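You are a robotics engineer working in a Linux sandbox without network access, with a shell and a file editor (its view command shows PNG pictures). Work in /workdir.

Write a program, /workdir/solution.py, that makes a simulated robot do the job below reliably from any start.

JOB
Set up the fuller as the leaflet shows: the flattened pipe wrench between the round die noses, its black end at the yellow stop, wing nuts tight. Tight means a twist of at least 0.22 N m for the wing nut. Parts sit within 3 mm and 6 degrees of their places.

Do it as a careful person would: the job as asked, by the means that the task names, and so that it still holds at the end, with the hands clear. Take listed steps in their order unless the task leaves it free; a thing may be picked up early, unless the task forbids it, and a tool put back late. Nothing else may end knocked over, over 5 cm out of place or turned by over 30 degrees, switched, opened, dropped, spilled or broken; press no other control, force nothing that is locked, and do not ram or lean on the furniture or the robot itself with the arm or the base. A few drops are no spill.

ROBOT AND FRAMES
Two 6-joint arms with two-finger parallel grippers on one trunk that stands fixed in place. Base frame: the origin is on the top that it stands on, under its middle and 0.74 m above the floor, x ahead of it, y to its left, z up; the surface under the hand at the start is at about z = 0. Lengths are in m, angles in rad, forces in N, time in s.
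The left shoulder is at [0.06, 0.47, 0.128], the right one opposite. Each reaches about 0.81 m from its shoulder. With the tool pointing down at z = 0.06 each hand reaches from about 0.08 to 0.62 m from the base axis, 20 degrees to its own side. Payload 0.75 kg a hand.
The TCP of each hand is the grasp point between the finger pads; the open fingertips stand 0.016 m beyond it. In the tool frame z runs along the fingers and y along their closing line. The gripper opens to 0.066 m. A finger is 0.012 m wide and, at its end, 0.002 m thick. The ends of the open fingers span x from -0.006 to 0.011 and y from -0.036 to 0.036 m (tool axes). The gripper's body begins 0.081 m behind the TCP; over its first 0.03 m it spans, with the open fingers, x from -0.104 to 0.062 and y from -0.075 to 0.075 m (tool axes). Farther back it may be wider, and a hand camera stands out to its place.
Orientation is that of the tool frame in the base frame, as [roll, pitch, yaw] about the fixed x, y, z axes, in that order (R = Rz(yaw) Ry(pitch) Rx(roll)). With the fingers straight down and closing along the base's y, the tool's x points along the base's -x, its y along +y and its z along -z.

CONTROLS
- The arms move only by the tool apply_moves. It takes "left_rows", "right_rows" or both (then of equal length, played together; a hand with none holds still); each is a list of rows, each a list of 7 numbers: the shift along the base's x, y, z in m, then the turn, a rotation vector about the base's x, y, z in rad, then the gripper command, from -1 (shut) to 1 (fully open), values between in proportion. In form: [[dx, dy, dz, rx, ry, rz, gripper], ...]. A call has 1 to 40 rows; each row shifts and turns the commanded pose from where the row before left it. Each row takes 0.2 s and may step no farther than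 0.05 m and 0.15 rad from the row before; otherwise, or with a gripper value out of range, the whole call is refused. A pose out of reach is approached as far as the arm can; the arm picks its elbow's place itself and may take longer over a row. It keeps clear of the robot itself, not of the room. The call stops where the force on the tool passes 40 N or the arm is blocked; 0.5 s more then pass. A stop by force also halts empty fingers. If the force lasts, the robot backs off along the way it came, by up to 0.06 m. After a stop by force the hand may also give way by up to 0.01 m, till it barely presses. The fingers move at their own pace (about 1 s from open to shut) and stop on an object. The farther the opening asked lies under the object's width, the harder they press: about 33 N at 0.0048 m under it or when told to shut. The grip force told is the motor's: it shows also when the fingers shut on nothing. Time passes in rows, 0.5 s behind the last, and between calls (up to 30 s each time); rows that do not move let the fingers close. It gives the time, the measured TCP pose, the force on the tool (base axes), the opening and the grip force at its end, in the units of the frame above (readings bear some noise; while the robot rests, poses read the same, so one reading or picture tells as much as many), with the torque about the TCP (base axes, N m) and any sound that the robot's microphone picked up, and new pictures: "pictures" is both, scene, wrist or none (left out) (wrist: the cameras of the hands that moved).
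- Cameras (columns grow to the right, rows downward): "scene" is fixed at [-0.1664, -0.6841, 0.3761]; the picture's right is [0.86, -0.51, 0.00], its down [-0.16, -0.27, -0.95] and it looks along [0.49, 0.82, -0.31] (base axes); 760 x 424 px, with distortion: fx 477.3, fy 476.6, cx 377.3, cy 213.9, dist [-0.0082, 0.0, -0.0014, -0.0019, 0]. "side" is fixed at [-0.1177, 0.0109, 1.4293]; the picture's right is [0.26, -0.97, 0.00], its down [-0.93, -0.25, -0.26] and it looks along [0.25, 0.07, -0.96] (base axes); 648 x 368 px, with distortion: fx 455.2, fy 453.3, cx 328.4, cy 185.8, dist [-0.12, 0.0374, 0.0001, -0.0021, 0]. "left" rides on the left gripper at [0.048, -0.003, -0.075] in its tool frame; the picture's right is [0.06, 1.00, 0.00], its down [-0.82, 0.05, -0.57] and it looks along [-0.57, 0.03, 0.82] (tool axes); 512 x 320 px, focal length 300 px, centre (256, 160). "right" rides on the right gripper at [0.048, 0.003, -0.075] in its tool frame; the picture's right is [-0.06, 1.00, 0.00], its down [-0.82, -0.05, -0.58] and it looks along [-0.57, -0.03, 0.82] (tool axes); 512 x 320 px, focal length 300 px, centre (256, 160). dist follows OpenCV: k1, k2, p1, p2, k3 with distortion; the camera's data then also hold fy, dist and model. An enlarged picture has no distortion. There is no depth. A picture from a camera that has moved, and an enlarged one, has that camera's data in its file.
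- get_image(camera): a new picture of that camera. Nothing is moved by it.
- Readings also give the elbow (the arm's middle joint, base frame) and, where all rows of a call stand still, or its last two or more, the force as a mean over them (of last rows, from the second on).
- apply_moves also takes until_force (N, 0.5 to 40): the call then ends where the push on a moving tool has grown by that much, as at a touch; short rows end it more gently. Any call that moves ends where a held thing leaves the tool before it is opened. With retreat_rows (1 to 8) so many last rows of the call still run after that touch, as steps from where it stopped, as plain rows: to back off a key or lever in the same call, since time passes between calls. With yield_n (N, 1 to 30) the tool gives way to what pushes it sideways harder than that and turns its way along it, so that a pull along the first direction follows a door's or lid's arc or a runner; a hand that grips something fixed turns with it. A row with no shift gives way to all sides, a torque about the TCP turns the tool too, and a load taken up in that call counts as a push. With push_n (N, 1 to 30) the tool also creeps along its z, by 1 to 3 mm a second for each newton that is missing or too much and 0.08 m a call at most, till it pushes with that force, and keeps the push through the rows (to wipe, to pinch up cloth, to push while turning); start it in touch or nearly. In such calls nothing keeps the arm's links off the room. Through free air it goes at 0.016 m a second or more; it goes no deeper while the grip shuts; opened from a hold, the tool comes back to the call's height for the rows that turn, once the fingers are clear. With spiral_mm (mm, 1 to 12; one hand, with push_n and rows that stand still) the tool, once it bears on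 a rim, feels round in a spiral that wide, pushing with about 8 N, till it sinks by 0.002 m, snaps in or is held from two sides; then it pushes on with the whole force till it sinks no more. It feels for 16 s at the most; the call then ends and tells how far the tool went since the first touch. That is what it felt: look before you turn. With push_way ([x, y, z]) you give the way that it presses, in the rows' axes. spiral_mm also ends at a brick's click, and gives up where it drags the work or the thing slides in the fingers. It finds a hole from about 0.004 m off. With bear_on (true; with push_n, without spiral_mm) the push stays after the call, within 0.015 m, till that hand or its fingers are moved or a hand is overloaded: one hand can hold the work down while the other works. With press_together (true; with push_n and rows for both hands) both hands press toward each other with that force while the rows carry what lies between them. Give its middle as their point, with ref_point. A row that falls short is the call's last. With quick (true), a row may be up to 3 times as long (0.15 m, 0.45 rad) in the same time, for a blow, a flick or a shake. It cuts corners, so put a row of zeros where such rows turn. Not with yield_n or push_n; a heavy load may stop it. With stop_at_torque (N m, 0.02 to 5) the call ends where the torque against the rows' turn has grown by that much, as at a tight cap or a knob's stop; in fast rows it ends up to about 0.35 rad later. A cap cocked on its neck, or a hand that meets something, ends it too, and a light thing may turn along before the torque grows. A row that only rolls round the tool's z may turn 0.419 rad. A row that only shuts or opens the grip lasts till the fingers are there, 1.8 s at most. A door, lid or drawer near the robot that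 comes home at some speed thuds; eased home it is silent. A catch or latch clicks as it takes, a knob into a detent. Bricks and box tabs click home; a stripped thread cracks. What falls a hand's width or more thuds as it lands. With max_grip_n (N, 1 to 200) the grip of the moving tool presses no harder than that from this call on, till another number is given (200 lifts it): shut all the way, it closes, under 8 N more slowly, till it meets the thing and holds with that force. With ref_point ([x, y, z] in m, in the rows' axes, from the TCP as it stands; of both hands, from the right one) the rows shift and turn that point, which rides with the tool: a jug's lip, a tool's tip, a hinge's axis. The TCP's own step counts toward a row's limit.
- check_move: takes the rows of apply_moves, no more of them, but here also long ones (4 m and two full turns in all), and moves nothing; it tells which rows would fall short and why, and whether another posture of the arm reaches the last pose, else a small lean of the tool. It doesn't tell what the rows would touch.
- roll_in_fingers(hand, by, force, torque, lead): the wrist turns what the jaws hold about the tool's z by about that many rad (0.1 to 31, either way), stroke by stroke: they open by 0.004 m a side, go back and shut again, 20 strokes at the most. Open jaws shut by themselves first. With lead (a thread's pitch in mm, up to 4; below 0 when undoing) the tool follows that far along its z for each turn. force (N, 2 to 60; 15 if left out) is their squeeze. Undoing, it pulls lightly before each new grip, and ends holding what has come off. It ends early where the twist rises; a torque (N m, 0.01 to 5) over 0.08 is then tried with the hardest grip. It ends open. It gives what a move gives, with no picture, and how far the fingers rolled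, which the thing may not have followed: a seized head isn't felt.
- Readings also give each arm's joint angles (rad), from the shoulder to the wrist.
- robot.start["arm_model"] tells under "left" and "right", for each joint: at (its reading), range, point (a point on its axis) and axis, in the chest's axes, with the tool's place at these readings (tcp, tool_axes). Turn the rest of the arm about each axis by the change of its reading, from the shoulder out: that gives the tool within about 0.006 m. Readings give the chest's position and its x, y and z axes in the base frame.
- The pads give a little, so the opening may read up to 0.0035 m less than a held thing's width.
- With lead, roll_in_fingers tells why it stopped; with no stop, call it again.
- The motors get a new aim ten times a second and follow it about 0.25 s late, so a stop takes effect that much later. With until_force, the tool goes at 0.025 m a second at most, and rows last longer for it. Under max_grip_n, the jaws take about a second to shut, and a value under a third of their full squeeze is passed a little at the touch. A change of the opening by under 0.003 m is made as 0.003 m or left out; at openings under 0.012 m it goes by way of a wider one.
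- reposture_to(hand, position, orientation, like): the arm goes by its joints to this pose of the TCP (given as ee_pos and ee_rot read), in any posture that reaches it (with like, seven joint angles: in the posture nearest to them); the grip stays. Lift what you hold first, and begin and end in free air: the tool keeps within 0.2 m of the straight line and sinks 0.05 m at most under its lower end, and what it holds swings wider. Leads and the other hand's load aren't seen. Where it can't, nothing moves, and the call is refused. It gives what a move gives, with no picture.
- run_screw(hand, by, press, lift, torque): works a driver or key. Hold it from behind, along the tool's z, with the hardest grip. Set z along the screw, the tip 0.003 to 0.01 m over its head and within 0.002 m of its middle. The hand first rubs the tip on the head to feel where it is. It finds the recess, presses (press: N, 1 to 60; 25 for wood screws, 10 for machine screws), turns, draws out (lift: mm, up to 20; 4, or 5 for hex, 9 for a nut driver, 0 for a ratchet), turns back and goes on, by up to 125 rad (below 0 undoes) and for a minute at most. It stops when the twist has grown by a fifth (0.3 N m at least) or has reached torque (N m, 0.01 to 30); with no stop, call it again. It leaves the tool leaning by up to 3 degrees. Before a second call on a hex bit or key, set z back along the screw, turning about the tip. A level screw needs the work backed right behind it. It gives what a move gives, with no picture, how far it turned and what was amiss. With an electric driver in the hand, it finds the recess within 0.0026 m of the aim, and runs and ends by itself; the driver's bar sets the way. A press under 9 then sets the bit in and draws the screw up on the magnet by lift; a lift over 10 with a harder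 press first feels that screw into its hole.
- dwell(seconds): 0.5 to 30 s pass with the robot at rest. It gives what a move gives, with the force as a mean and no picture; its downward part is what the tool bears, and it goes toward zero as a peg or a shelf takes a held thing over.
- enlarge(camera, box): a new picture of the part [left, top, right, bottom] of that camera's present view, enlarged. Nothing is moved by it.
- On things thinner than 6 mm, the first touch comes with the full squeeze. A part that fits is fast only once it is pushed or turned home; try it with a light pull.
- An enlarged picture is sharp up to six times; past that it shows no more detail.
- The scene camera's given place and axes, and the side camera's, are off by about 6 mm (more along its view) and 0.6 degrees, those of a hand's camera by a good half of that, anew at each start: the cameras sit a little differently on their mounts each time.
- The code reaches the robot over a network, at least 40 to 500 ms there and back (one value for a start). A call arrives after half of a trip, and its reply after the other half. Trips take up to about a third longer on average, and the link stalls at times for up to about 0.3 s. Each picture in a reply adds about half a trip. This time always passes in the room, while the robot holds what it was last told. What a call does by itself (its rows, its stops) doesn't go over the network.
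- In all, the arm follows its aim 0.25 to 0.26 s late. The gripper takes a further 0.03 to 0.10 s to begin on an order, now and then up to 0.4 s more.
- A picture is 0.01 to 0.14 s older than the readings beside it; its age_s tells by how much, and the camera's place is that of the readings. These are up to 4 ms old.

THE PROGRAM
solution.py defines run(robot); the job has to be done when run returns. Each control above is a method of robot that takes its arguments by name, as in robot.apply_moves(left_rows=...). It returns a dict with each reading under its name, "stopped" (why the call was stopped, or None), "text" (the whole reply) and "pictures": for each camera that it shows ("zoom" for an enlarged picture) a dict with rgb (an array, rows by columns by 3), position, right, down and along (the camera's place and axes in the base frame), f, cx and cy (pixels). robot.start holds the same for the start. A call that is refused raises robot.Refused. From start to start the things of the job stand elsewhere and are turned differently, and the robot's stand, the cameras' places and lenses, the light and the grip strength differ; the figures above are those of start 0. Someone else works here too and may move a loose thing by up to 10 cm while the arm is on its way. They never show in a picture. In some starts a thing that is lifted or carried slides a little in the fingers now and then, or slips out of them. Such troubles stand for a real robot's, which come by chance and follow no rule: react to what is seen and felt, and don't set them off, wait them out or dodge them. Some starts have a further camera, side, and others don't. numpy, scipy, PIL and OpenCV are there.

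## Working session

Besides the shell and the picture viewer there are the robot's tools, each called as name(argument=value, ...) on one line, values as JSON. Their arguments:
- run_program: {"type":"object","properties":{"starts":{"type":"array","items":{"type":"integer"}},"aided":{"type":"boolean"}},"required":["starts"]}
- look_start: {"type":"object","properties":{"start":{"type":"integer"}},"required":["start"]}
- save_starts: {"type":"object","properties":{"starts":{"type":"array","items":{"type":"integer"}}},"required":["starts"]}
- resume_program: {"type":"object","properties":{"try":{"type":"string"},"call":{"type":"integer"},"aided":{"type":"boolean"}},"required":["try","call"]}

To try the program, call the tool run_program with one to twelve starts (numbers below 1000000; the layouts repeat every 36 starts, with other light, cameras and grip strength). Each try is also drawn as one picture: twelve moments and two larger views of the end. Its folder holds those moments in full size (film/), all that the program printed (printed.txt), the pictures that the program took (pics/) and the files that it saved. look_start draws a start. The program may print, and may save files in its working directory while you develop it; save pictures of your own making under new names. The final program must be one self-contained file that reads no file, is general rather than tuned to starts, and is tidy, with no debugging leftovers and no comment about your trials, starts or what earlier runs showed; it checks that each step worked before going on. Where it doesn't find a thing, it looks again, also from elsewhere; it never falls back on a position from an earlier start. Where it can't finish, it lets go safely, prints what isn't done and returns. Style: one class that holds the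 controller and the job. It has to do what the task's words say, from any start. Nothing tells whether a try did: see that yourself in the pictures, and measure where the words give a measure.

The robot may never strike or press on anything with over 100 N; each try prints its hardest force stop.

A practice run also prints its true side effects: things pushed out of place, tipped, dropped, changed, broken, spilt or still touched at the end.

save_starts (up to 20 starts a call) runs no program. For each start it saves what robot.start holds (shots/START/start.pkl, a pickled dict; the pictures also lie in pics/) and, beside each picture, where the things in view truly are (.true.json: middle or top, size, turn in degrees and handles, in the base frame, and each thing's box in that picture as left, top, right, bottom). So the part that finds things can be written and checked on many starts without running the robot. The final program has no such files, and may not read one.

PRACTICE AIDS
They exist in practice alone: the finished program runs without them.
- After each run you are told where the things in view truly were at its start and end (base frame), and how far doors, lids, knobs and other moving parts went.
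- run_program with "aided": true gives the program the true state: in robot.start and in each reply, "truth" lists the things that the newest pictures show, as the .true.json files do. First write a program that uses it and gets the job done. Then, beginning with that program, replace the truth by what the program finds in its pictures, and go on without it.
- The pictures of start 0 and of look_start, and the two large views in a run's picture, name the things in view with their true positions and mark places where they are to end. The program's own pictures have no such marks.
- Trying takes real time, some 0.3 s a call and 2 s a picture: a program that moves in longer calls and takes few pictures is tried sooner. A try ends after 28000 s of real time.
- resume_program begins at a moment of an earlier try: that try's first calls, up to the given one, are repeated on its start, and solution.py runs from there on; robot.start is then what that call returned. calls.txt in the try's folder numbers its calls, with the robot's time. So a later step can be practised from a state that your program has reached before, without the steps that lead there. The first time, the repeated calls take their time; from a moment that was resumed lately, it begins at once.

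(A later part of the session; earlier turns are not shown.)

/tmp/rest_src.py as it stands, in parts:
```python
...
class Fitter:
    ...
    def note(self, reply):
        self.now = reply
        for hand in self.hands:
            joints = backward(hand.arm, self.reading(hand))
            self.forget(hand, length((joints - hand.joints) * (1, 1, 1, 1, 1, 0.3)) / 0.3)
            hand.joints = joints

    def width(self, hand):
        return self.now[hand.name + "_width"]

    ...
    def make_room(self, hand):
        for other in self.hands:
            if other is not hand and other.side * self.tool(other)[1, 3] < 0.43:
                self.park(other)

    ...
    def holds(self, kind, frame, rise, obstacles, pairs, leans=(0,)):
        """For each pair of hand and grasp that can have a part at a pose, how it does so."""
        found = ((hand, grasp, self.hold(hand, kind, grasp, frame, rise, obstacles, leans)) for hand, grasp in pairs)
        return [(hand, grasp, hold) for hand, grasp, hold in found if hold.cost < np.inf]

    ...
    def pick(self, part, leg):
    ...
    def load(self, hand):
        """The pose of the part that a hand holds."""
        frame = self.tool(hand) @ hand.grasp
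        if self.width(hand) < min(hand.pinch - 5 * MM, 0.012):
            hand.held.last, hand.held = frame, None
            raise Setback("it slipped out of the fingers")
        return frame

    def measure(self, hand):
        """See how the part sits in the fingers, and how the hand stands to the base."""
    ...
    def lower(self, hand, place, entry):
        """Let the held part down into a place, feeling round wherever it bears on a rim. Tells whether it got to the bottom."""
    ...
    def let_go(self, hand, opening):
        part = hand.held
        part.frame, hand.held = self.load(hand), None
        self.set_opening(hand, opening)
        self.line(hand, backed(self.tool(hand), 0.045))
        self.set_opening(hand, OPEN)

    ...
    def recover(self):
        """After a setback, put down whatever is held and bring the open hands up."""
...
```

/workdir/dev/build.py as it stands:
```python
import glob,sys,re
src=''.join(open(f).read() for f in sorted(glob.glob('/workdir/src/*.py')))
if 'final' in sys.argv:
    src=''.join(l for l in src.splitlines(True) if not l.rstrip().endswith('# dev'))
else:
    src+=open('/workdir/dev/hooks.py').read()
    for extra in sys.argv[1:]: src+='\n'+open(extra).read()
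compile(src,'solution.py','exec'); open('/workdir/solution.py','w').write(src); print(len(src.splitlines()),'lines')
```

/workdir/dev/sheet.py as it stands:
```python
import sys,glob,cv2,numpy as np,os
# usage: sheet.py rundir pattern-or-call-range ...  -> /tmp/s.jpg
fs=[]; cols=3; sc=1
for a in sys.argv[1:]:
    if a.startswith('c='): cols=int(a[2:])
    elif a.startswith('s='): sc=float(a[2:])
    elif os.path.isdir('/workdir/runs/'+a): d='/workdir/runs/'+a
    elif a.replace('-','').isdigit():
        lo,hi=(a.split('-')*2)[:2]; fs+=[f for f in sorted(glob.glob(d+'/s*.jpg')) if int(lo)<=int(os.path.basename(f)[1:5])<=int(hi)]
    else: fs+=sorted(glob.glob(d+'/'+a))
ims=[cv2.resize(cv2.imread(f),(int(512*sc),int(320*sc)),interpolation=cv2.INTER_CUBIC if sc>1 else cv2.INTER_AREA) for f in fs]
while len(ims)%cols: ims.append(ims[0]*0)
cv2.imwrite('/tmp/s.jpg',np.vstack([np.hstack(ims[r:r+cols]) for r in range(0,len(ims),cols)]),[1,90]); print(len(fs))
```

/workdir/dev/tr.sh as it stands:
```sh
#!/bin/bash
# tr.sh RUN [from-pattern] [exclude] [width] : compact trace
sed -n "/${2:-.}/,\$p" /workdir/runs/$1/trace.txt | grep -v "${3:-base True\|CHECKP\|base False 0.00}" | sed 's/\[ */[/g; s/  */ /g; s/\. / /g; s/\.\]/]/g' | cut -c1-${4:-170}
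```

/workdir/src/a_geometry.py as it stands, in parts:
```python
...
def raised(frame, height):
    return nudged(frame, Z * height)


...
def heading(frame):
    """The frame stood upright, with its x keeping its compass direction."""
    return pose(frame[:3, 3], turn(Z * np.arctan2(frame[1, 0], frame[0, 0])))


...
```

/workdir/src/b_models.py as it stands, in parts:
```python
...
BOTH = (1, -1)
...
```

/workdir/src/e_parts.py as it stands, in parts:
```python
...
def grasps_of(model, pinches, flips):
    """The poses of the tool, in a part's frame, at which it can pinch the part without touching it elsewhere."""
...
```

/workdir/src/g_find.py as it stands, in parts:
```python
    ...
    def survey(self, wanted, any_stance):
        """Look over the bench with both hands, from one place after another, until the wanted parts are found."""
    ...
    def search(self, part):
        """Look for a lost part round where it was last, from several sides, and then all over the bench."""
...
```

View /tmp/s.jpg

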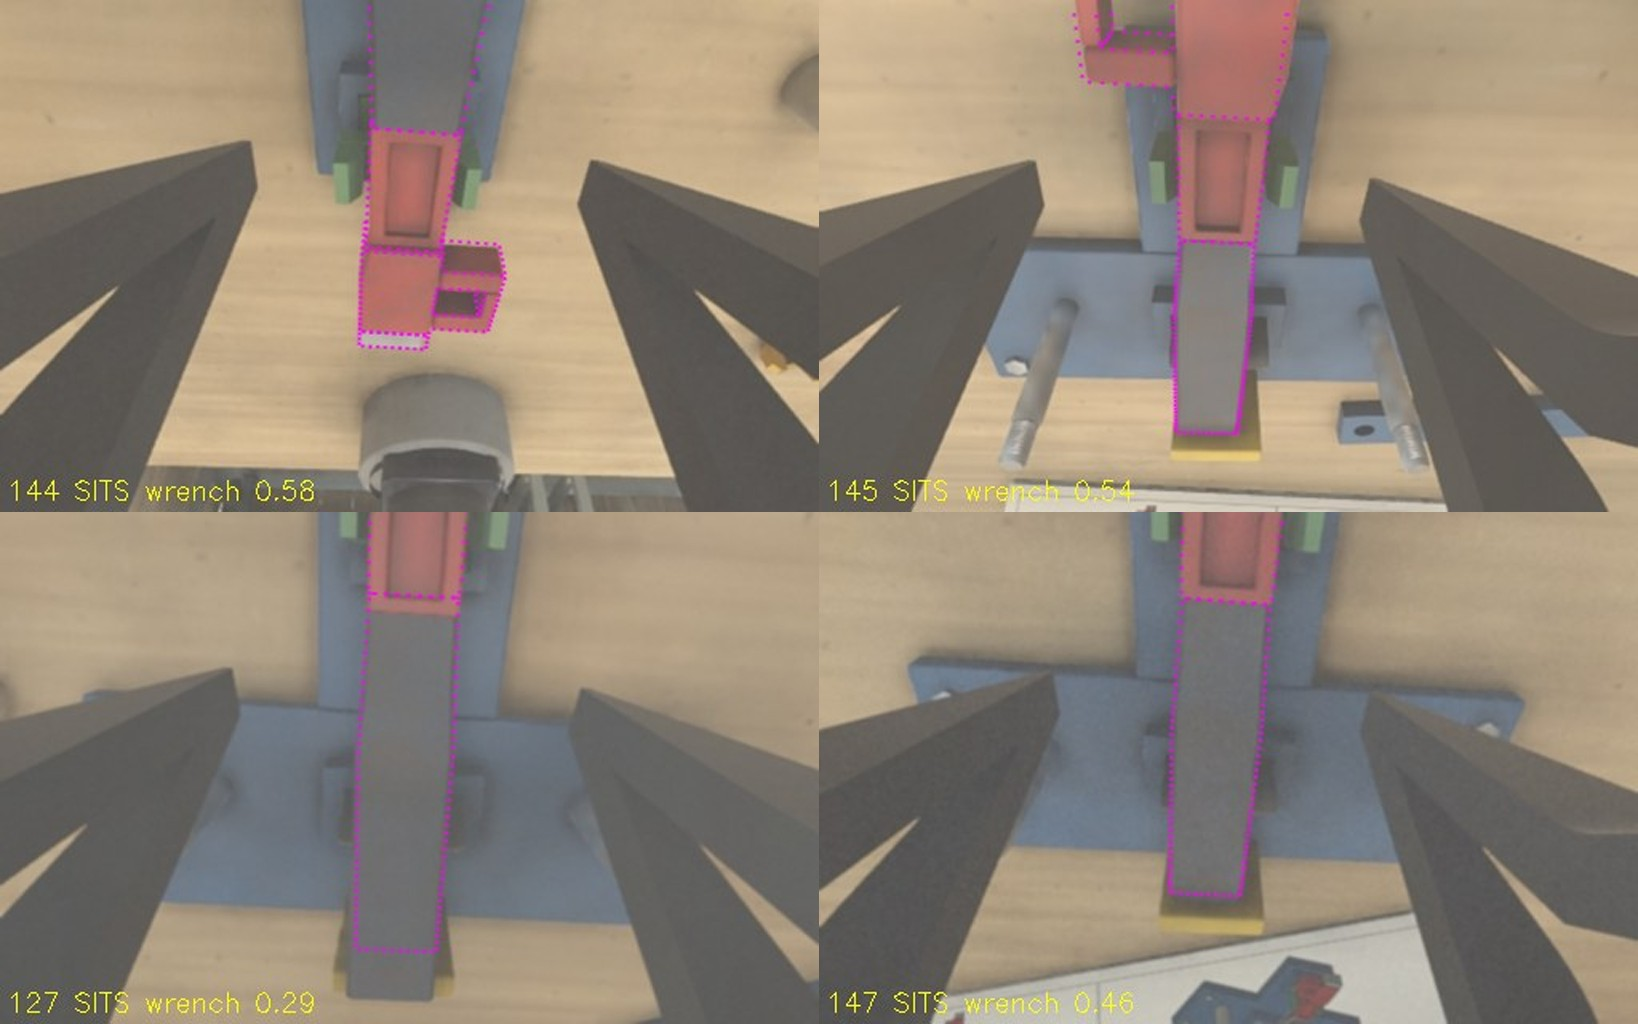

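```bash
cd /workdir && for r in 021_start25 021_start4 021_start20 021_start0; do echo == $r; dev/tr.sh $r "LEG wrench" "CHECKP" | sed '/SITS wrench/q' | tail -14; done
```

```text
== 021_start25
124 198s base False 0.00 [0 0 0 0 0 0]
124 198s tight route 0.71
127 206s held wrench 0.12 0.13 0.12 [0.7 0 0.4 -0.8 1.8 0.1]
127 206s base False 0.31 [0 0 0 0 0 0]
127 206s hover [2 -0.6 34.6 7.3 9.5 7.3]
132 211s held wrench 0.11 0.12 0.11 [-0.3 0 -0.2 0.6 -0.4 0.9]
132 211s base True 0.53 [-0.3 0.3 0.2 0.9 0.4 0.6]
132 211s hover [-1.7 2.1 23.4 12.2 3 4.3]
137 216s lower [-0.4 -1.1 13.4 -8.8 0.6 -1.9] [-1 -2.4 2.9]
138 218s lower [-0.2 -1.2 6.8 -10.8 -1.4 2.3] [-0.5 -1.6 2.7]
139 219s lower [1.6 -1.8 0.7 -11.7 -7.4 0.3] [2.3 -1.4 3.3]
140 220s seated [0.1 -2.2 -0.2 -6.8 -2.4 -10.4]
144 226s base True 0.63 [0.4 -0.1 0.2 -1 -1 -0.1]
144 226s SITS wrench 0.58 [-1.5 -2.2 0 -3.5 -0.1 -39.1]
== 021_start4
125 182s held wrench 0.15 0.55 SLID 0.55 [2 0.6 7.5 -1.6 132.4 -12.5]
125 182s base False 0.00 [0 0 0 0 0 0]
128 190s held wrench 0.05 0.24 SLID 0.24 [6.7 0 8.1 -1.3 8.8 -0.1]
128 190s base True 0.42 [-0.1 0.3 0.3 1.8 -1.4 -1.4]
128 190s hover [-0.2 -1.3 38.2 7 -4.1 -5.6]
133 195s held wrench 0.22 0.32 SLID 0.32 [5 0.4 2.1 -3.8 -48.6 -6.8]
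133 195s base True 0.41 [-0.1 0.1 0 0.2 0.1 -0.5]
133 195s hover [-8 2.9 18.1 12.7 -38.7 8.3]
138 200s lower [-0.4 -1.4 12 0 -3.2 -0 ] [1.5 -1.9 -0.1]
139 201s lower [-1.3 -2.3 3.8 -4.9 -0.9 -2.5] [-0.7 1.7 0.7]
140 202s lower [-1 -1.5 -2.9 -2 -1.1 -2.3] [-0.6 -0.3 0.7]
141 203s seated [-3.4 -1.8 -4.1 3.2 3.7 -3.7]
145 208s base True 0.51 [-0.2 0.2 0.1 1.2 1 -0 ]
145 208s SITS wrench 0.54 [0.1 -1.5 -0.1 2.2 -21.3 -32.1]
== 021_start20
106 190s tight route 0.97
109 200s held wrench 0.15 0.17 0.15 [0.8 -0.1 0.4 0 -1.4 0.9]
109 200s base True 0.54 [-0.4 0 0.7 -0.4 0 0.2]
109 200s hover [3.3 3.1 34.9 7.4 -6.1 6.1]
114 205s held wrench 0.16 0.20 0.16 [0.9 -0.1 0.4 -0.3 -1.5 2.3]
114 205s base True 0.51 [-0.3 0.3 0.3 1.5 0.8 -0.1]
114 205s hover [-2.2 -0.2 24.1 3.4 -3.8 1.1]
119 211s lower [0.6 -0.9 12.2 -5 -7.1 0.2] [0.7 -0.2 1.4]
120 212s lower [2 -1.2 6.9 -5.9 -7.3 2 ] [1 -0.9 2.2]
121 214s lower [2.1 -0.9 3.8 -4.9 -6.3 4 ] [2 -0.8 8 ]
122 215s lower [2.2 -0.9 3.8 -7.6 -8.5 4.9] [1.3 0.3 8 ]
123 217s seated [4.2 -1.7 4.8 -2.9 -12.5 -3.8]
127 222s base True 0.47 [-0.1 0.1 0.3 0.5 0.6 0.8]
127 222s SITS wrench 0.29 [-0.1 -1.3 0 0.8 -1.7 17.3]
== 021_start0
126 202s base False 0.00 [0 0 0 0 0 0]
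126 202s tight route 1.49
130 214s held wrench 0.72 0.72 0.72 [0 -0 0.1 0.8 -3.5 0.8]
130 214s base True 0.56 [-0.4 0.3 0.3 1.4 1.1 0.6]
130 214s hover [-1 -1.1 33.6 2.9 9.5 -3.4]
135 218s held wrench 0.66 0.66 0.66 [-0.1 -0 -0 0.5 -2.3 0.7]
135 218s base True 0.55 [-0 0.1 0.2 0.5 -0.2 0.2]
135 218s hover [-2.8 1.2 24.1 7.3 -0.1 -1.7]
140 223s lower [2.1 -2.8 10.7 -5.1 0.2 -0.3] [0.8 -0.4 -2.2]
141 224s lower [2.2 -2.8 2.8 -3.3 -0.6 -0.7] [1.1 0.8 -1.2]
142 225s lower [2.3 -1.9 -0.8 -2.4 -1.5 -1 ] [2.1 -0.2 3 ]
143 227s seated [0.7 -2.4 -0.8 4.9 12.4 -6 ]
147 231s base True 0.49 [-0.2 0 0.1 0.3 0.6 -0.2]
147 231s SITS wrench 0.46 [-0.2 -1.8 -0 0.8 3.7 -10.5]
```

```bash
cd /workdir && grep -H "SLID" runs/021_start*/trace.txt runs/014_start*/trace.txt runs/013_start*/trace.txt| sed 's/\[ */[/g; s/  */ /g; s/runs.//; s/.trace.txt//' | cut -c1-130; echo; grep -h "held " runs/021_start*/trace.txt | grep -v wrench | awk '{n=$4; s=0; for(i=4;i<=NF;i++){ if($i ~ /^0\.[0-9][0-9]$/){ s=$i; break } } k=$4" "$5; if($5 ~ /^0/) k=$4; a[k]=a[k]" "s} END{for(k in a) print k":"a[k]}'
```

```text
021_start0:44 88s held short die 0.37 0.54 SLID 0.54 [-1.1 -0.1 2.3 3.2 2.4 -7.6]
021_start0:305 564s held guide 0.24 0.33 SLID 0.33 [-7.7 -0. -1.1 3.8 -116.9 1.1]
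021_start0:330 639s held guide 0.22 0.49 SLID 0.49 [4.7 -0.2 4.8 0. -26.1 15.9]
021_start0:358 687s held wing nut 0.19 0.47 SLID 0.47 [3.2 -0.1 -0.8 1.6 0.3 1.7]
021_start1:46 96s held short die 0.35 0.57 SLID 0.57 [-1. -0. 1.6 3.1 -31.8 -6.6]
021_start1:49 102s held short die 0.30 0.68 SLID 0.68 [0.8 0. 3.1 -0.3 12.6 0.6]
021_start1:106 190s held wrench 0.26 0.81 SLID 0.81 [-2.5 0.1 -1.8 -0.1 -258.7 -0.8]
021_start2:123 233s held wrench 0.22 0.84 SLID 0.84 [-3.3 0. -1.1 -0.4 -247.1 5.8]
021_start20:42 90s held short die 0.42 0.50 SLID 0.50 [-0.7 -0.1 1.2 1.8 -19.3 -1.8]
021_start20:106 190s held wrench 0.11 0.61 SLID 0.61 [-2.9 -0. -2.1 -1.4 -260.1 8.1]
021_start25:124 198s held wrench 0.14 0.31 SLID 0.31 [4.6 0.2 1.6 2.7 139.6 2.4]
021_start29:77 174s held short die 0.15 0.49 SLID 0.49 [0.9 0. 4.5 -0.8 7.3 0.5]
021_start29:139 277s held wrench 0.28 0.73 SLID 0.73 [-4.5 0.1 1.8 0.1 -228.8 -5.5]
021_start29:142 286s held wrench 0.06 0.15 SLID 0.15 [1. 0. 0.1 -0.2 -15.9 -1.4]
021_start29:147 292s held wrench 0.09 0.19 SLID 0.19 [1.5 0. -1.9 -0.3 -43.8 0.2]
021_start4:103 156s held wrench 0.10 0.54 SLID 0.54 [-2.3 0. 0.4 -1.3 -197.5 -3.1]
021_start4:106 162s held wrench 0.24 0.65 SLID 0.65 [-5.3 0. -0. -1.7 -277.6 -5.2]
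021_start4:125 182s held wrench 0.15 0.55 SLID 0.55 [2. 0.6 7.5 -1.6 132.4 -12.5]
021_start4:128 190s held wrench 0.05 0.24 SLID 0.24 [6.7 0. 8.1 -1.3 8.8 -0.1]
021_start4:133 195s held wrench 0.22 0.32 SLID 0.32 [5. 0.4 2.1 -3.8 -48.6 -6.8]
021_start5:41 78s held short die 0.26 0.58 SLID 0.58 [-0.2 -0. 2. -0.1 -20.3 0.7]
021_start5:107 193s held wrench 0.36 0.76 SLID 0.76 [-0.7 0. -0.9 0.7 -218.4 -8.9]

guide: 0.55 0.52 0.51 0.24 0.31 0.33 0.22 0.49 0.51 0.49 0.59 0.50 0.49 0.50 0.48 0.48 0.52 0.54 0.54
stock rest: 0.36 0.26 0.25 0.35 0.41 0.40 0.40 0.44 0.45 0.32 0.39 0.38 0.37 0.33 0.35 0.33 0.32 0.30 0.52 0.40 0.42 0.58 0.52 0.48
short die: 0.37 0.76 0.83 0.56 0.42 0.35 0.30 0.70 0.52 0.65 0.56 0.42 0.60 0.52 0.67 0.60 0.48 0.62 0.15 0.52 0.57 0.60 0.46 0.26 0.50 0.54
wing nut: 0.19 0.48 0.42 0.18 0.32 0.36 0.37 0.35 0.35 0.35 0.28 0.30 0.57 0.50 0.44 0.52 0.43 0.42 0.48 0.51 0.51
stopped in: 0 0 0 0 0 0 0 0 0 0 0 0 0 0 0 0
sleeve: 0.66 0.71 0.65 0.49 0.56 0.54 0.61 0.61 0.58 0.59 0.68 0.45 0.48 0.49 0.60 0.50 0.44 0.63 0.63 0.49 0.58 0.63 0.39 0.72 0.68 0.38 0.56 0.53 0.59 0.61 0.70 0.41 0.54 0.56
```

```bash
cd /workdir && cat > dev/x_wr.py <<'E'
def EXPERIMENT(F):
    F.survey(F.parts, False)
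    part = next(p for p in F.parts if p.name == "wrench"); kind = part.kind
    for x, z in ((22, 5.5), (26, 5.5), (32, 5.5), (40, 5.5), (50, 5.5), (22, 8)):
        try:
            grasps = grasps_of(kind.model, [((x, 0, z), Y, 24, 0)], BOTH)
            obstacles = F.obstacles(part)
            starts = F.holds(kind, part.frame, 0.025, obstacles, [(h, g) for h in F.hands for g in grasps])
            hand, grasp, start = min(starts, key=lambda s: s[2].cost)
            F.make_room(hand)
            F.trace("TRY", x, z, hand.name, start.cost, np.degrees(np.arccos(-(start.frame @ grasp.frame)[2, 2].clip(-1, 1))))
            F.pick(part, Record(hand=hand, grasp=grasp, start=start))
            F.trace("force", F.now[hand.name + "_grip_force"], F.width(hand) * 1e3, np.array(F.now[hand.name + "_ft_force"]))
            F.measure(hand)
            F.note(F.robot.dwell(seconds=4))
            F.measure(hand)
            F.lower(hand, start.frame, 0)
            F.let_go(hand, start.opening)
            part.frame = heading(raised(part.frame, -part.frame[2, 3]))
        except Setback as s:
            F.trace("SETBACK", s); F.recover()
            if part.frame is None: F.search(part)
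E
python3 dev/build.py dev/x_wr.py
```

```text
1613 lines
```

run_program(starts=[20,1,5,2,25,4])

```text
start 20: the program ran to its end; ended at 249 s after 144 calls; force stops 0; side effects: none; picture: runs/022_start20/film.png
truly, at the start (base frame, m): short round-nosed die middle [0.3, -0.25, 0.021], turned -90.0 degrees; stock rest middle [0.302, 0.293, 0.023], turned -115.0 degrees; flattened pipe wrench middle [0.27, 0.401, 0.008], turned -106.0 degrees; die guide middle [0.453, 0.234, 0.013], turned -68.0 degrees; long round-nosed die middle [0.37, -0.33, 0.036], turned -90.0 degrees; spacer sleeve middle [0.3, -0.142, 0.027], turned 30.0 degrees; spacer sleeve middle [0.264, -0.228, 0.027], turned -143.0 degrees; wing nut middle [0.116, -0.186, 0.012], turned -73.0 degrees; wing nut middle [0.201, -0.325, 0.012], turned -88.0 degrees; long flat die middle [0.37, -0.25, 0.036], turned -90.0 degrees; short flat die middle [0.3, -0.33, 0.021], turned -90.0 degrees
truly, at the end (base frame, m): short round-nosed die middle [0.3, -0.25, 0.021], turned -90.0 degrees; stock rest middle [0.302, 0.293, 0.023], turned -115.0 degrees; flattened pipe wrench middle [0.367, 0.434, 0.008], turned -105.0 degrees; die guide middle [0.453, 0.234, 0.013], turned -68.0 degrees; long round-nosed die middle [0.37, -0.33, 0.036], turned -90.0 degrees; spacer sleeve middle [0.3, -0.142, 0.027], turned 30.0 degrees; spacer sleeve middle [0.264, -0.228, 0.027], turned -143.0 degrees; wing nut middle [0.116, -0.186, 0.012], turned -73.0 degrees; wing nut middle [0.201, -0.325, 0.012], turned -88.0 degrees; short flat die middle [0.3, -0.33, 0.021], turned -90.0 degrees; work gloves middle [0.661, 0.517, 0.013], turned -90.0 degrees; long flat die middle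 [0.37, -0.25, 0.036], turned -90.0 degrees; leaflet middle [0.649, 0.114, 0.133], turned -99.0 degrees

start 1: the program ran to its end; ended at 99 s after 48 calls; force stops 1, the hardest at 48 N; side effects: none; picture: runs/022_start1/film.png
truly, at the start (base frame, m): short round-nosed die middle [0.25, -0.3, 0.021], turned -90.0 degrees; stock rest middle [0.31, 0.4, 0.023], turned -91.0 degrees; flattened pipe wrench middle [0.118, 0.29, 0.008], turned -95.0 degrees; die guide middle [0.175, 0.132, 0.013], turned -175.0 degrees; long round-nosed die middle [0.32, -0.38, 0.036], turned -90.0 degrees; spacer sleeve middle [0.253, -0.181, 0.027], turned 165.0 degrees; spacer sleeve middle [0.231, -0.505, 0.027], turned -21.0 degrees; wing nut middle [0.138, -0.198, 0.012], turned -124.0 degrees; wing nut middle [0.083, -0.289, 0.012], turned -104.0 degrees; short flat die middle [0.25, -0.38, 0.021], turned -90.0 degrees; long flat die middle [0.32, -0.3, 0.036], turned -90.0 degrees; work gloves middle [0.611, 0.467, 0.013], turned -90.0 degrees; leaflet middle [0.486, -0.085, 0.133], turned -88.0 degrees
truly, at the end (base frame, m): short round-nosed die middle [0.25, -0.3, 0.021], turned -90.0 degrees; stock rest middle [0.31, 0.4, 0.023], turned -91.0 degrees; flattened pipe wrench middle [0.118, 0.29, 0.008], turned -95.0 degrees; die guide middle [0.175, 0.132, 0.013], turned -175.0 degrees; long round-nosed die middle [0.32, -0.38, 0.036], turned -90.0 degrees; spacer sleeve middle [0.253, -0.181, 0.027], turned 165.0 degrees; spacer sleeve middle [0.231, -0.505, 0.027], turned -21.0 degrees; wing nut middle [0.138, -0.198, 0.012], turned -124.0 degrees; wing nut middle [0.083, -0.289, 0.012], turned -104.0 degrees; short flat die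 middle [0.25, -0.38, 0.021], turned -90.0 degrees; long flat die middle [0.32, -0.3, 0.036], turned -90.0 degrees; chain middle [0.61, -0.545, 0.025], turned -90.0 degrees
CRASH  run
    EXPERIMENT(F) if "EXPERIMENT" in globals() else F.work()
    ~~~~~~~~~~^^^
  File "solution.py", line 1600, in EXPERIMENT
    hand, grasp, start = min(starts, key=lambda s: s[2].cost)
                         ~~~^^^^^^^^^^^^^^^^^^^^^^^^^^^^^^^^^
ValueError: min() iterable argument is empty

start 5: the program ran to its end; ended at 224 s after 152 calls; force stops 0; side effects: none; picture: runs/022_start5/film.png
truly, at the start (base frame, m): short round-nosed die middle [0.25, -0.3, 0.021], turned -90.0 degrees; stock rest middle [0.063, 0.22, 0.023], turned 165.0 degrees; flattened pipe wrench middle [0.196, 0.333, 0.008], turned 81.0 degrees; die guide middle [0.424, 0.205, 0.013], turned 134.0 degrees; long round-nosed die middle [0.32, -0.38, 0.036], turned -90.0 degrees; spacer sleeve middle [0.367, -0.216, 0.027], turned -119.0 degrees; spacer sleeve middle [0.231, -0.102, 0.027], turned 106.0 degrees; wing nut middle [0.141, -0.284, 0.012], turned -125.0 degrees; wing nut middle [0.153, -0.352, 0.012], turned -139.0 degrees; short flat die middle [0.25, -0.38, 0.021], turned -90.0 degrees; long flat die middle [0.32, -0.3, 0.036], turned -90.0 degrees; work gloves middle [0.611, 0.467, 0.013], turned -90.0 degrees; chain middle [0.61, -0.545, 0.025], turned -90.0 degrees
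truly, at the end (base frame, m): short round-nosed die middle [0.25, -0.3, 0.021], turned -90.0 degrees; stock rest middle [0.063, 0.22, 0.023], turned 165.0 degrees; flattened pipe wrench middle [0.2, 0.331, 0.008], turned 81.0 degrees; die guide middle [0.424, 0.205, 0.013], turned 134.0 degrees; long round-nosed die middle [0.32, -0.38, 0.036], turned -90.0 degrees; spacer sleeve middle [0.367, -0.216, 0.027], turned -119.0 degrees; spacer sleeve middle [0.231, -0.102, 0.027], turned 106.0 degrees; wing nut middle [0.141, -0.284, 0.012], turned -125.0 degrees; wing nut middle [0.153, -0.352, 0.012], turned -139.0 degrees; short flat die middle [0.25, -0.38, 0.021], turned -90.0 degrees; long flat die middle [0.32, -0.3, 0.036], turned -90.0 degrees; work gloves middle [0.611, 0.467, 0.013], turned -90.0 degrees; chain middle [0.61, -0.545, 0.025], turned -90.0 degrees

start 2: the program ran to its end; ended at 242 s after 154 calls; force stops 0; side effects: none; picture: runs/022_start2/film.png
truly, at the start (base frame, m): short round-nosed die middle [0.3, -0.35, 0.021], turned -90.0 degrees; stock rest middle [0.193, -0.18, 0.023], turned 11.0 degrees; flattened pipe wrench middle [0.353, 0.311, 0.008], turned -87.0 degrees; die guide middle [0.213, 0.191, 0.013], turned -177.0 degrees; long round-nosed die middle [0.37, -0.43, 0.036], turned -90.0 degrees; spacer sleeve middle [0.126, -0.333, 0.027], turned 56.0 degrees; spacer sleeve middle [0.217, -0.116, 0.027], turned -89.0 degrees; wing nut middle [0.266, -0.262, 0.012], turned -56.0 degrees; wing nut middle [0.195, -0.459, 0.012], turned -108.0 degrees; short flat die middle [0.3, -0.43, 0.021], turned -90.0 degrees; long flat die middle [0.37, -0.35, 0.036], turned -90.0 degrees; work gloves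 middle [0.661, 0.417, 0.013], turned -90.0 degrees
truly, at the end (base frame, m): short round-nosed die middle [0.3, -0.35, 0.021], turned -90.0 degrees; stock rest middle [0.193, -0.18, 0.023], turned 11.0 degrees; flattened pipe wrench middle [0.356, 0.312, 0.008], turned -88.0 degrees; die guide middle [0.213, 0.191, 0.013], turned -177.0 degrees; long round-nosed die middle [0.37, -0.43, 0.036], turned -90.0 degrees; spacer sleeve middle [0.126, -0.333, 0.027], turned 56.0 degrees; spacer sleeve middle [0.217, -0.116, 0.027], turned -89.0 degrees; wing nut middle [0.266, -0.262, 0.012], turned -56.0 degrees; wing nut middle [0.195, -0.459, 0.012], turned -108.0 degrees; short flat die middle [0.3, -0.43, 0.021], turned -90.0 degrees; long flat die middle [0.37, -0.35, 0.036], turned -90.0 degrees; work gloves middle [0.661, 0.417, 0.013], turned -90.0 degrees

start 25: the program ran to its end; ended at 244 s after 151 calls; force stops 0; side effects: none; picture: runs/022_start25/film.png
truly, at the start (base frame, m): short round-nosed die middle [0.3, -0.25, 0.021], turned -90.0 degrees; stock rest middle [0.232, 0.118, 0.023], turned 178.0 degrees; flattened pipe wrench middle [0.15, 0.256, 0.008], turned 29.0 degrees; die guide middle [0.362, 0.427, 0.013], turned -128.0 degrees; long round-nosed die middle [0.37, -0.33, 0.036], turned -90.0 degrees; spacer sleeve middle [0.19, 0.0, 0.027], turned 20.0 degrees; spacer sleeve middle [0.245, -0.119, 0.027], turned -8.0 degrees; wing nut middle [0.09, -0.198, 0.012], turned -107.0 degrees; wing nut middle [0.139, -0.308, 0.012], turned 47.0 degrees; short flat die middle [0.3, -0.33, 0.021], turned -90.0 degrees; long flat die middle [0.37, -0.25, 0.036], turned -90.0 degrees; work gloves middle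 [0.661, 0.517, 0.013], turned -90.0 degrees; chain middle [0.66, -0.495, 0.025], turned -90.0 degrees
truly, at the end (base frame, m): short round-nosed die middle [0.3, -0.25, 0.021], turned -90.0 degrees; stock rest middle [0.232, 0.118, 0.023], turned 178.0 degrees; flattened pipe wrench middle [0.152, 0.251, 0.008], turned 29.0 degrees; die guide middle [0.362, 0.427, 0.013], turned -128.0 degrees; long round-nosed die middle [0.37, -0.33, 0.036], turned -90.0 degrees; spacer sleeve middle [0.19, 0.0, 0.027], turned 20.0 degrees; spacer sleeve middle [0.245, -0.119, 0.027], turned -8.0 degrees; wing nut middle [0.09, -0.198, 0.012], turned -107.0 degrees; wing nut middle [0.139, -0.308, 0.012], turned 47.0 degrees; short flat die middle [0.3, -0.33, 0.021], turned -90.0 degrees; long flat die middle [0.37, -0.25, 0.036], turned -90.0 degrees; leaflet middle [0.578, 0.068, 0.133], turned -77.0 degrees

start 4: the program ran to its end; ended at 236 s after 158 calls; force stops 0; side effects: none; picture: runs/022_start4/film.png
truly, at the start (base frame, m): short round-nosed die middle [0.3, -0.25, 0.021], turned -90.0 degrees; stock rest middle [0.262, 0.363, 0.023], turned -146.0 degrees; flattened pipe wrench middle [0.062, 0.105, 0.008], turned 90.0 degrees; die guide middle [0.435, 0.201, 0.013], turned -85.0 degrees; long round-nosed die middle [0.37, -0.33, 0.036], turned -90.0 degrees; spacer sleeve middle [0.353, -0.128, 0.027], turned -176.0 degrees; spacer sleeve middle [0.305, -0.134, 0.027], turned -69.0 degrees; wing nut middle [0.143, -0.103, 0.012], turned -95.0 degrees; wing nut middle [0.253, -0.317, 0.012], turned -91.0 degrees; short flat die middle [0.3, -0.33, 0.021], turned -90.0 degrees; long flat die middle [0.37, -0.25, 0.036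], turned -90.0 degrees
truly, at the end (base frame, m): short round-nosed die middle [0.3, -0.25, 0.021], turned -90.0 degrees; stock rest middle [0.262, 0.363, 0.023], turned -146.0 degrees; flattened pipe wrench middle [0.06, 0.109, 0.008], turned 88.0 degrees; die guide middle [0.435, 0.201, 0.013], turned -85.0 degrees; long round-nosed die middle [0.37, -0.33, 0.036], turned -90.0 degrees; spacer sleeve middle [0.353, -0.128, 0.027], turned -176.0 degrees; spacer sleeve middle [0.305, -0.134, 0.027], turned -69.0 degrees; wing nut middle [0.143, -0.103, 0.012], turned -95.0 degrees; wing nut middle [0.253, -0.317, 0.012], turned -91.0 degrees; short flat die middle [0.3, -0.33, 0.021], turned -90.0 degrees; long flat die middle [0.37, -0.25, 0.036], turned -90.0 degrees
```

```bash
cd /workdir; for r in 20 5 2 25 4 1; do echo == $r; dev/tr.sh 022_start$r "TRY" "base \|sight\|lower\|CHECKP" ; done
```

```text
== 20
32 74s TRY 22 5.50 left 1.62 0.47
37 82s SETBACK it is not where it was
44 92s wrench [(0.5, [374.0, 438.0, 0.0], 1.0)]
44 92s TRY 26 5.50 left 1.65 0.58
55 108s grip wrench [-0.1 -1.4 -0.7 -0 -4.1 2 ] 23.80 24.00
56 110s force 26.10 23.80 [0.7 0.8 -9.7]
57 111s held wrench 0.57 0.61 0.57 [-0.4 0.1 0.2 -0.1 1.3 -3.1]
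59 117s held wrench 0.57 0.59 0.57 [-0.1 0 0.1 0 -0.6 0.1]
65 126s TRY 32 5.50 left 1.56 0.00
75 138s grip wrench [0 -0.7 -0.8 -0.5 -0.7 5.8] 23.80 24.00
76 140s force 26.10 23.80 [1.4 -0.5 -10.5]
77 141s held wrench 0.53 0.53 0.53 [-0.3 0.5 0 -1.3 1.9 -13.6]
79 147s held wrench 0.57 0.57 0.57 [-0.1 -0 0.1 -0.3 0.5 -0.1]
85 157s TRY 40 5.50 left 1.56 0.00
97 171s grip wrench [0.8 0.7 -1.6 -3.1 3.1 0.6] 23.80 24.00
98 173s force 25.90 23.80 [0.3 0.2 -10.8]
99 174s held wrench 0.53 0.53 0.53 [0.1 0.8 0 -3.3 0.8 -17 ]
101 180s held wrench 0.55 0.54 0.55 [0 -0 0.1 -2.5 1.6 0.7]
106 189s TRY 50 5.50 left 1.56 0.00
115 200s grip wrench [-0.2 0.2 -1.6 -1.2 -3.6 -3.8] 23.80 24.00
116 202s force 26.00 23.80 [2.1 -0.6 -10.9]
117 203s held wrench 0.48 0.48 0.48 [-0.5 -0.1 -0.1 -0.1 1.9 0.9]
119 209s held wrench 0.48 0.48 0.48 [-0.1 0 0.1 -0.6 1.6 -0 ]
125 219s TRY 22 8 left 0.00 0.00
134 231s grip wrench [0.9 0.2 -0.9 -1.7 3.8 -2.4] 23.80 24.00
135 232s force 25.40 23.80 [1.5 0.5 -10.2]
136 233s held wrench 0.62 0.63 0.62 [-0.2 0 0.3 0.1 2.5 0.2]
138 239s held wrench 0.64 0.63 0.64 [-0.1 -0 0.2 0 -0.3 0.1]
144 249s END cpu 20.63
== 5
30 63s TRY 22 5.50 left 1.97 0.50
39 75s grip wrench [-0.4 -0.8 -0.4 4.9 0.1 2.3] 24.00 24.00
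40 77s force 32.90 23.80 [-0.9 0.1 -11 ]
41 78s held wrench 0.23 0.47 SLID 0.47 [-0.5 0.1 2.7 -5.7 17.4 12.4]
43 83s held wrench 0.49 0.49 0.49 [0 0 -0 -3.5 -0.8 2.3]
49 92s TRY 26 5.50 left 1.57 0.00
60 102s grip wrench [0.3 0.6 0.8 -1.2 -4.1 0.4] 23.70 24.00
61 104s force 33.00 23.70 [0.8 1.5 -10.2]
62 105s held wrench 0.49 0.48 0.49 [-0.1 0.2 -0.1 -2.3 0.1 9.7]
64 110s held wrench 0.49 0.48 0.49 [0.1 0 -0 -0.4 -0.1 1 ]
70 118s TRY 32 5.50 left 1.57 0.00
80 128s grip wrench [0.3 -0.8 0.7 9.2 -1 -1.2] 23.70 24.00
81 130s force 32.60 23.70 [-1.4 -1 -11 ]
82 131s held wrench 0.50 0.50 0.50 [0 0 -0.1 -2.5 -3 7.5]
84 136s held wrench 0.50 0.50 0.50 [0 0 -0 0 0 1.1]
90 144s TRY 40 5.50 left 1.57 0.00
100 154s grip wrench [0.9 -0.4 0.8 2.9 0.1 2 ] 23.70 24.00
101 156s force 32.80 23.70 [-1.8 -0.3 -10.3]
102 156s held wrench 0.44 0.46 0.44 [0.3 0.7 0.3 -2.4 -9.5 23.2]
104 162s held wrench 0.44 0.47 0.44 [0 0.1 0 0.2 -1.5 1.7]
111 171s TRY 50 5.50 left 1.57 0.00
122 182s grip wrench [-0.1 0.6 1.1 -1.7 -9.5 11.5] 23.70 24.00
123 183s force 33.00 23.70 [0.3 -0.2 -10.7]
124 184s held wrench 0.44 0.44 0.44 [-0 -0.1 0.2 -3.1 -0.9 7.6]
126 189s held wrench 0.46 0.47 0.46 [-0 0 0.1 0.2 -0.8 3.1]
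132 198s TRY 22 8 left 0.01 0.00
142 207s grip wrench [-1.3 0.1 0.4 2 -1.1 0.3] 23.80 24.00
143 209s force 33.20 23.80 [-1.2 0.5 -10.3]
144 210s held wrench 0.50 0.48 0.50 [-0.4 0.1 -0.4 -2.2 -6.7 9.1]
146 215s held wrench 0.49 0.50 0.49 [-0.1 0 -0.1 -1.4 1 1 ]
152 224s END cpu 18.27
== 2
30 69s TRY 22 5.50 left 1.84 0.41
39 82s grip wrench [-0.3 0.1 -0.2 1.1 -3.8 0.6] 23.90 24.00
40 84s force 27.70 23.90 [0.3 -1.4 -10.6]
41 85s held wrench 0.73 0.73 0.73 [0.1 0.1 0.4 -0.1 -1.5 0.3]
43 90s held wrench 0.76 0.77 0.76 [-0.1 0 0.1 -0.6 -1.5 0.4]
49 99s TRY 26 5.50 left 1.57 0.00
60 111s grip wrench [0.6 0.3 -0.5 -2.7 2.5 2.5] 23.70 24.00
61 113s force 27.70 23.70 [0.1 -0.9 -10.9]
62 114s held wrench 0.71 0.72 0.71 [0.3 0.1 0.2 -0.7 -2.8 0.2]
64 120s held wrench 0.70 0.71 0.70 [-0 0 0 -0.9 -1.4 0.3]
70 127s TRY 32 5.50 left 1.57 0.00
79 138s grip wrench [1 -0.5 -1.3 -2.1 -4.9 -3.8] 23.70 24.00
80 139s force 27.90 23.70 [-0.2 -0.5 -11.1]
81 140s held wrench 0.67 0.67 0.67 [0.3 0.1 -0.3 -1.6 -2.5 1.8]
83 146s held wrench 0.68 0.68 0.68 [0 0 -0 -0.9 0.6 0.2]
89 155s TRY 40 5.50 left 1.57 0.00
105 171s grip wrench [-1.2 -1.7 -1.3 4.7 -4.5 1 ] 23.80 24.00
106 173s force 27.90 23.70 [0.3 -0.5 -11.2]
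107 174s held wrench 0.60 0.62 0.60 [-0.4 -0.3 -1 -1.3 -9.7 7.8]
109 180s held wrench 0.62 0.64 0.62 [-0.1 0 -0.1 -0.6 -3.2 0.7]
114 187s TRY 50 5.50 left 1.57 0.00
124 198s grip wrench [-1 -0.6 -1 -0.1 1.6 5.7] 23.80 24.00
125 200s force 28.30 23.70 [0.4 -1.3 -11.5]
126 200s held wrench 0.56 0.57 0.56 [-0.1 0.4 0.8 0.5 8.5 -6.7]
128 206s held wrench 0.58 0.58 0.58 [-0.1 0 0.2 -0.2 1.8 0.2]
133 213s TRY 22 8 left 0.01 0.00
144 225s grip wrench [0.3 0.1 -0.2 1.7 -6.1 5.7] 23.80 24.00
145 227s force 28.90 23.80 [0.1 -0.8 -10.6]
146 228s held wrench 0.69 0.72 0.69 [-0.7 0.1 0.2 0.1 2.3 -4.2]
148 234s held wrench 0.71 0.74 0.71 [-0.2 0 0.2 -0.2 -0.6 0.2]
154 242s END cpu 19.66
== 25
32 69s TRY 22 5.50 left 1.89 0.30
41 82s grip wrench [-0.2 0.5 1 -1.5 0.1 3.5] 23.90 24.00
42 83s force 33.40 23.90 [-0.7 -0.5 -10.3]
43 84s held wrench 0.48 0.48 0.48 [-0.1 0.2 -0.1 -3.2 -6.1 7.4]
45 90s held wrench 0.48 0.49 0.48 [0 0 0 -1 -0.1 0.8]
51 100s TRY 26 5.50 left 1.56 0.00
60 110s grip wrench [-0.5 -0.5 -0.7 3.3 -2.6 -7.6] 23.60 24.00
61 112s force 33.00 23.60 [-0.7 0 -10.4]
62 112s held wrench 0.49 0.49 0.49 [-0.4 0.2 -0.2 -3.1 -4.4 11.2]
64 118s held wrench 0.49 0.49 0.49 [-0 0 -0 -0.5 0.1 1.2]
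70 128s TRY 32 5.50 left 1.56 0.00
80 139s grip wrench [-0.9 0.1 0.5 -2.5 -3.1 -2.6] 23.60 24.00
81 141s force 33.10 23.60 [-0.9 0.1 -12 ]
82 142s held wrench 0.46 0.47 0.46 [-0.1 -0 -0.1 -1.9 -4.8 5.7]
84 148s held wrench 0.46 0.46 0.46 [-0 -0 -0.1 -0.1 0.2 0.7]
90 157s TRY 40 5.50 left 1.56 0.00
100 168s grip wrench [-0.3 -1.1 0.8 7.5 -9.7 -1.9] 23.60 24.00
101 170s force 33.00 23.60 [0.3 0.9 -9.9]
102 171s held wrench 0.19 0.45 SLID 0.45 [-1.7 -0 1.2 -7.2 -26.2 10.6]
104 176s held wrench 0.46 0.46 0.46 [-0 0 -0 -1.8 0.4 1.7]
110 186s TRY 50 5.50 left 1.56 0.00
121 197s grip wrench [0.7 -0.3 1.6 0.8 -9.4 -2.9] 23.60 24.00
122 199s force 33.30 23.60 [0.8 0.6 -10.5]
123 199s held wrench 0.42 0.44 0.42 [-0.3 0.5 -0.1 -1 0.1 13.9]
125 205s held wrench 0.42 0.45 0.42 [-0.2 0.1 -0.1 0.3 1.4 3.9]
131 214s TRY 22 8 left 0.00 0.00
141 225s grip wrench [-0.1 0.4 -0.4 2 1.4 -3.4] 23.90 24.00
142 227s force 32.50 23.90 [0.8 -0.1 -12 ]
143 228s held wrench 0.47 0.48 0.47 [-0 0.1 0 -2.1 -2.2 8.3]
145 234s held wrench 0.48 0.48 0.48 [-0 0 0 -1.5 -0.1 0.6]
151 243s END cpu 20.65
== 4
32 63s TRY 22 5.50 left 2.29 30.64
41 76s grip wrench [-0.5 -0.2 -0.9 -5.7 -1.4 8.1] 23.80 24.00
42 78s force 33.10 23.80 [0.2 -0.4 -11.2]
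43 78s held wrench 0.38 0.45 0.38 [-0 0.1 0.1 0.9 -1.3 -1.1]
45 84s held wrench 0.38 0.45 0.38 [-0.1 0 0 0.4 -1.2 -0.9]
51 91s TRY 26 5.50 left 2.64 30.00
65 104s grip wrench [-0.2 -0.3 -0.3 2.3 -5 4.1] 23.70 24.00
66 106s force 32.40 23.70 [0 0.7 -10.8]
67 106s held wrench 0.37 0.41 0.37 [-0.1 0 0.1 -3.7 -1.2 4.5]
69 112s held wrench 0.38 0.41 0.38 [-0 0.1 0.1 -3.2 -1.6 4.1]
75 119s TRY 32 5.50 left 2.46 20.00
85 129s grip wrench [-0.8 -1.1 -0.3 0.8 -4.2 -1 ] 23.70 24.00
86 130s force 32.90 23.70 [0.4 0.2 -11.6]
87 131s held wrench 0.32 0.37 0.32 [-0.1 -0 0.3 0.8 -0.9 -2 ]
89 137s held wrench 0.33 0.36 0.33 [-0.1 -0 0.2 -0.1 -1.1 -0.3]
95 144s TRY 40 5.50 left 2.36 20.00
105 154s grip wrench [-0.7 -0.9 -0.1 6.7 -9.5 -0.8] 23.70 24.00
106 155s force 33.00 23.70 [0.7 0 -11 ]
107 156s held wrench 0.25 0.35 SLID 0.35 [-2.3 -0.2 1.7 -0.7 -24.1 -0.1]
109 162s held wrench 0.35 0.35 0.35 [0 -0 0 0.2 -1.5 0.4]
115 169s TRY 50 5.50 left 2.43 20.00
131 191s grip wrench [-0.2 1.7 -1.2 -6.6 0.6 -0 ] 23.80 24.00
132 192s force 32.60 23.70 [1.5 -1.3 -9.8]
133 193s held wrench 0.45 0.46 0.45 [0.1 -0.5 0.4 6.8 5 4.4]
135 199s held wrench 0.47 0.47 0.47 [0 -0 0.1 2.3 1.3 -0.6]
139 204s TRY 22 8 left 0.56 30.00
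148 221s grip wrench [-0.1 -1 -0.2 2.8 -3.8 0.3] 24.00 24.00
149 223s force 32.80 23.80 [0.5 -0.7 -10.8]
150 224s held wrench 0.41 0.48 0.41 [-0.9 -0.1 -0.1 3.8 0.7 -5.4]
152 229s held wrench 0.43 0.48 0.43 [-0.2 -0 0.2 -0 -0.3 -0.5]
158 236s END cpu 18.63
== 1
32 76s TRY 22 5.50 left 2.23 40.24
46 96s stopped stopped in row 1 (left hand): the force on the tool passed its limit at 48 N (the readings are from after the stop); the commanded pose is now the measured
46 96s SETBACK the hand met something
48 99s Traceback (most recent call last):
 File "solution.py", line 1583, in run
 EXPERIMENT(F) if "EXPERIMENT" in globals() else F.work()
 ~~~~~~~~~~^^^
 File "solution.py", line 1600, in EXPERIMENT
 hand, grasp, start = min(starts, key=lambda s: s[2].cost)
 ~~~^^^^^^^^^^^^^^^^^^^^^^^^^^^^^^^^^
ValueError: min() iterable argument is empty

48 99s END cpu 15.01
```

```bash
cd /workdir && dev/tr.sh 022_start1 "TRY" "xxx" 250 | head; python3 dev/sheet.py 022_start1 32-48 c=3 s=1; python3 - <<'E'
import pickle, numpy as np
np.set_printoptions(linewidth=200, suppress=True, precision=3)
L=pickle.load(open('runs/022_start1/log.pkl','rb'))
for n in range(33,49):
    name,kw,rep=L[n]
    if name!='apply_moves': print(n,name); continue
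    h='left' if 'left_rows' in kw else 'right'
    R=np.array(kw[h+'_rows'])
    print(n,h,len(R),R[:,:6].sum(axis=0),np.array(rep[h+'_ee_pos']),np.array(rep[h+'_joint angles']),rep[h+'_ft_force'])
E
```

```text
32 76s TRY 22 5.50 left 2.23 40.24
35 82s sight wrench p0.85 0.60 [1.7 2.1 -0.9 1.5 -3.5 12 ]
37 85s sight wrench p0.96 0.68 [-0.6 0.4 -1 0.2 -3.7 0.3]
43 92s sight wrench p0.97 0.55 [0.1 0.2 -0.3 -1.5 -6.6 1.4]
46 96s stopped stopped in row 1 (left hand): the force on the tool passed its limit at 48 N (the readings are from after the stop); the commanded pose is now the measured one
46 96s SETBACK the hand met something
48 99s Traceback (most recent call last):
 File "solution.py", line 1583, in run
 EXPERIMENT(F) if "EXPERIMENT" in globals() else F.work()
 ~~~~~~~~~~^^^
3
33 check_move
34 left 20 [-0.095 -0.206 -0.176 -0.459  0.611 -1.713] [0.156 0.297 0.066] [0.716 0.038 0.    2.278 0.347 1.429 0.45 ] [0.8, -0.2, 3.3]
35 left 1 [0. 0. 0. 0. 0. 0.] [0.156 0.297 0.066] [0.716 0.038 0.    2.278 0.347 1.429 0.45 ] [1.4, -0.7, 3.0]
36 left 4 [-0.027  0.005 -0.032 -0.     0.005  0.009] [0.129 0.301 0.035] [0.763 0.063 0.    2.396 0.398 1.281 0.428] [1.7, -0.4, 3.1]
37 left 1 [0. 0. 0. 0. 0. 0.] [0.129 0.301 0.035] [0.763 0.063 0.    2.396 0.398 1.279 0.428] [1.8, 0.2, 2.6]
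38 left 1 [0. 0. 0. 0. 0. 0.] [0.129 0.302 0.034] [0.763 0.068 0.    2.398 0.398 1.281 0.426] [-0.2, 1.4, 2.6]
39 left 3 [-0.02   0.002 -0.024 -0.001 -0.001 -0.   ] [0.11  0.303 0.012] [0.815 0.103 0.    2.466 0.443 1.166 0.407] [4.4, -0.2, 9.1]
40 left 1 [ 0.     0.001 -0.002  0.007  0.002  0.01 ] [0.11  0.303 0.012] [0.813 0.103 0.    2.468 0.445 1.166 0.407] [5.9, -1.8, 14.5]
41 left 1 [-0.     0.002 -0.002  0.006  0.001 -0.002] [0.11  0.303 0.012] [0.81  0.105 0.    2.468 0.447 1.168 0.407] [6.2, 0.8, 27.6]
42 left 1 [-0.001  0.001 -0.002  0.004 -0.001 -0.009] [0.11  0.303 0.012] [0.808 0.106 0.    2.466 0.449 1.168 0.407] [7.7, 1.1, 33.1]
43 left 1 [0. 0. 0. 0. 0. 0.] [0.11  0.303 0.012] [0.806 0.106 0.    2.466 0.449 1.168 0.407] [8.0, 0.6, 32.7]
44 left 1 [-0.     0.001 -0.001  0.003 -0.014 -0.   ] [0.11  0.303 0.012] [0.806 0.108 0.    2.466 0.449 1.168 0.417] [12.3, -1.7, 35.4]
45 left 1 [-0.     0.    -0.    -0.011 -0.014 -0.019] [0.11  0.303 0.012] [0.813 0.094 0.    2.473 0.445 1.155 0.421] [11.2, -3.3, 32.1]
46 left 1 [-0.001  0.002 -0.003  0.004  0.01  -0.012] [0.11  0.303 0.012] [0.813 0.093 0.    2.473 0.445 1.157 0.419] [1.3, -2.2, 3.1]
47 left 4 [ 0.031 -0.002  0.037 -0.001 -0.014  0.011] [0.137 0.302 0.046] [0.744 0.037 0.    2.372 0.38  1.321 0.456] [-0.9, -0.6, -4.7]
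48 left 1 [0. 0. 0. 0. 0. 0.] [0.137 0.302 0.046] [0.744 0.037 0.    2.37  0.38  1.323 0.456] [-0.6, 0.8, 1.0]
```

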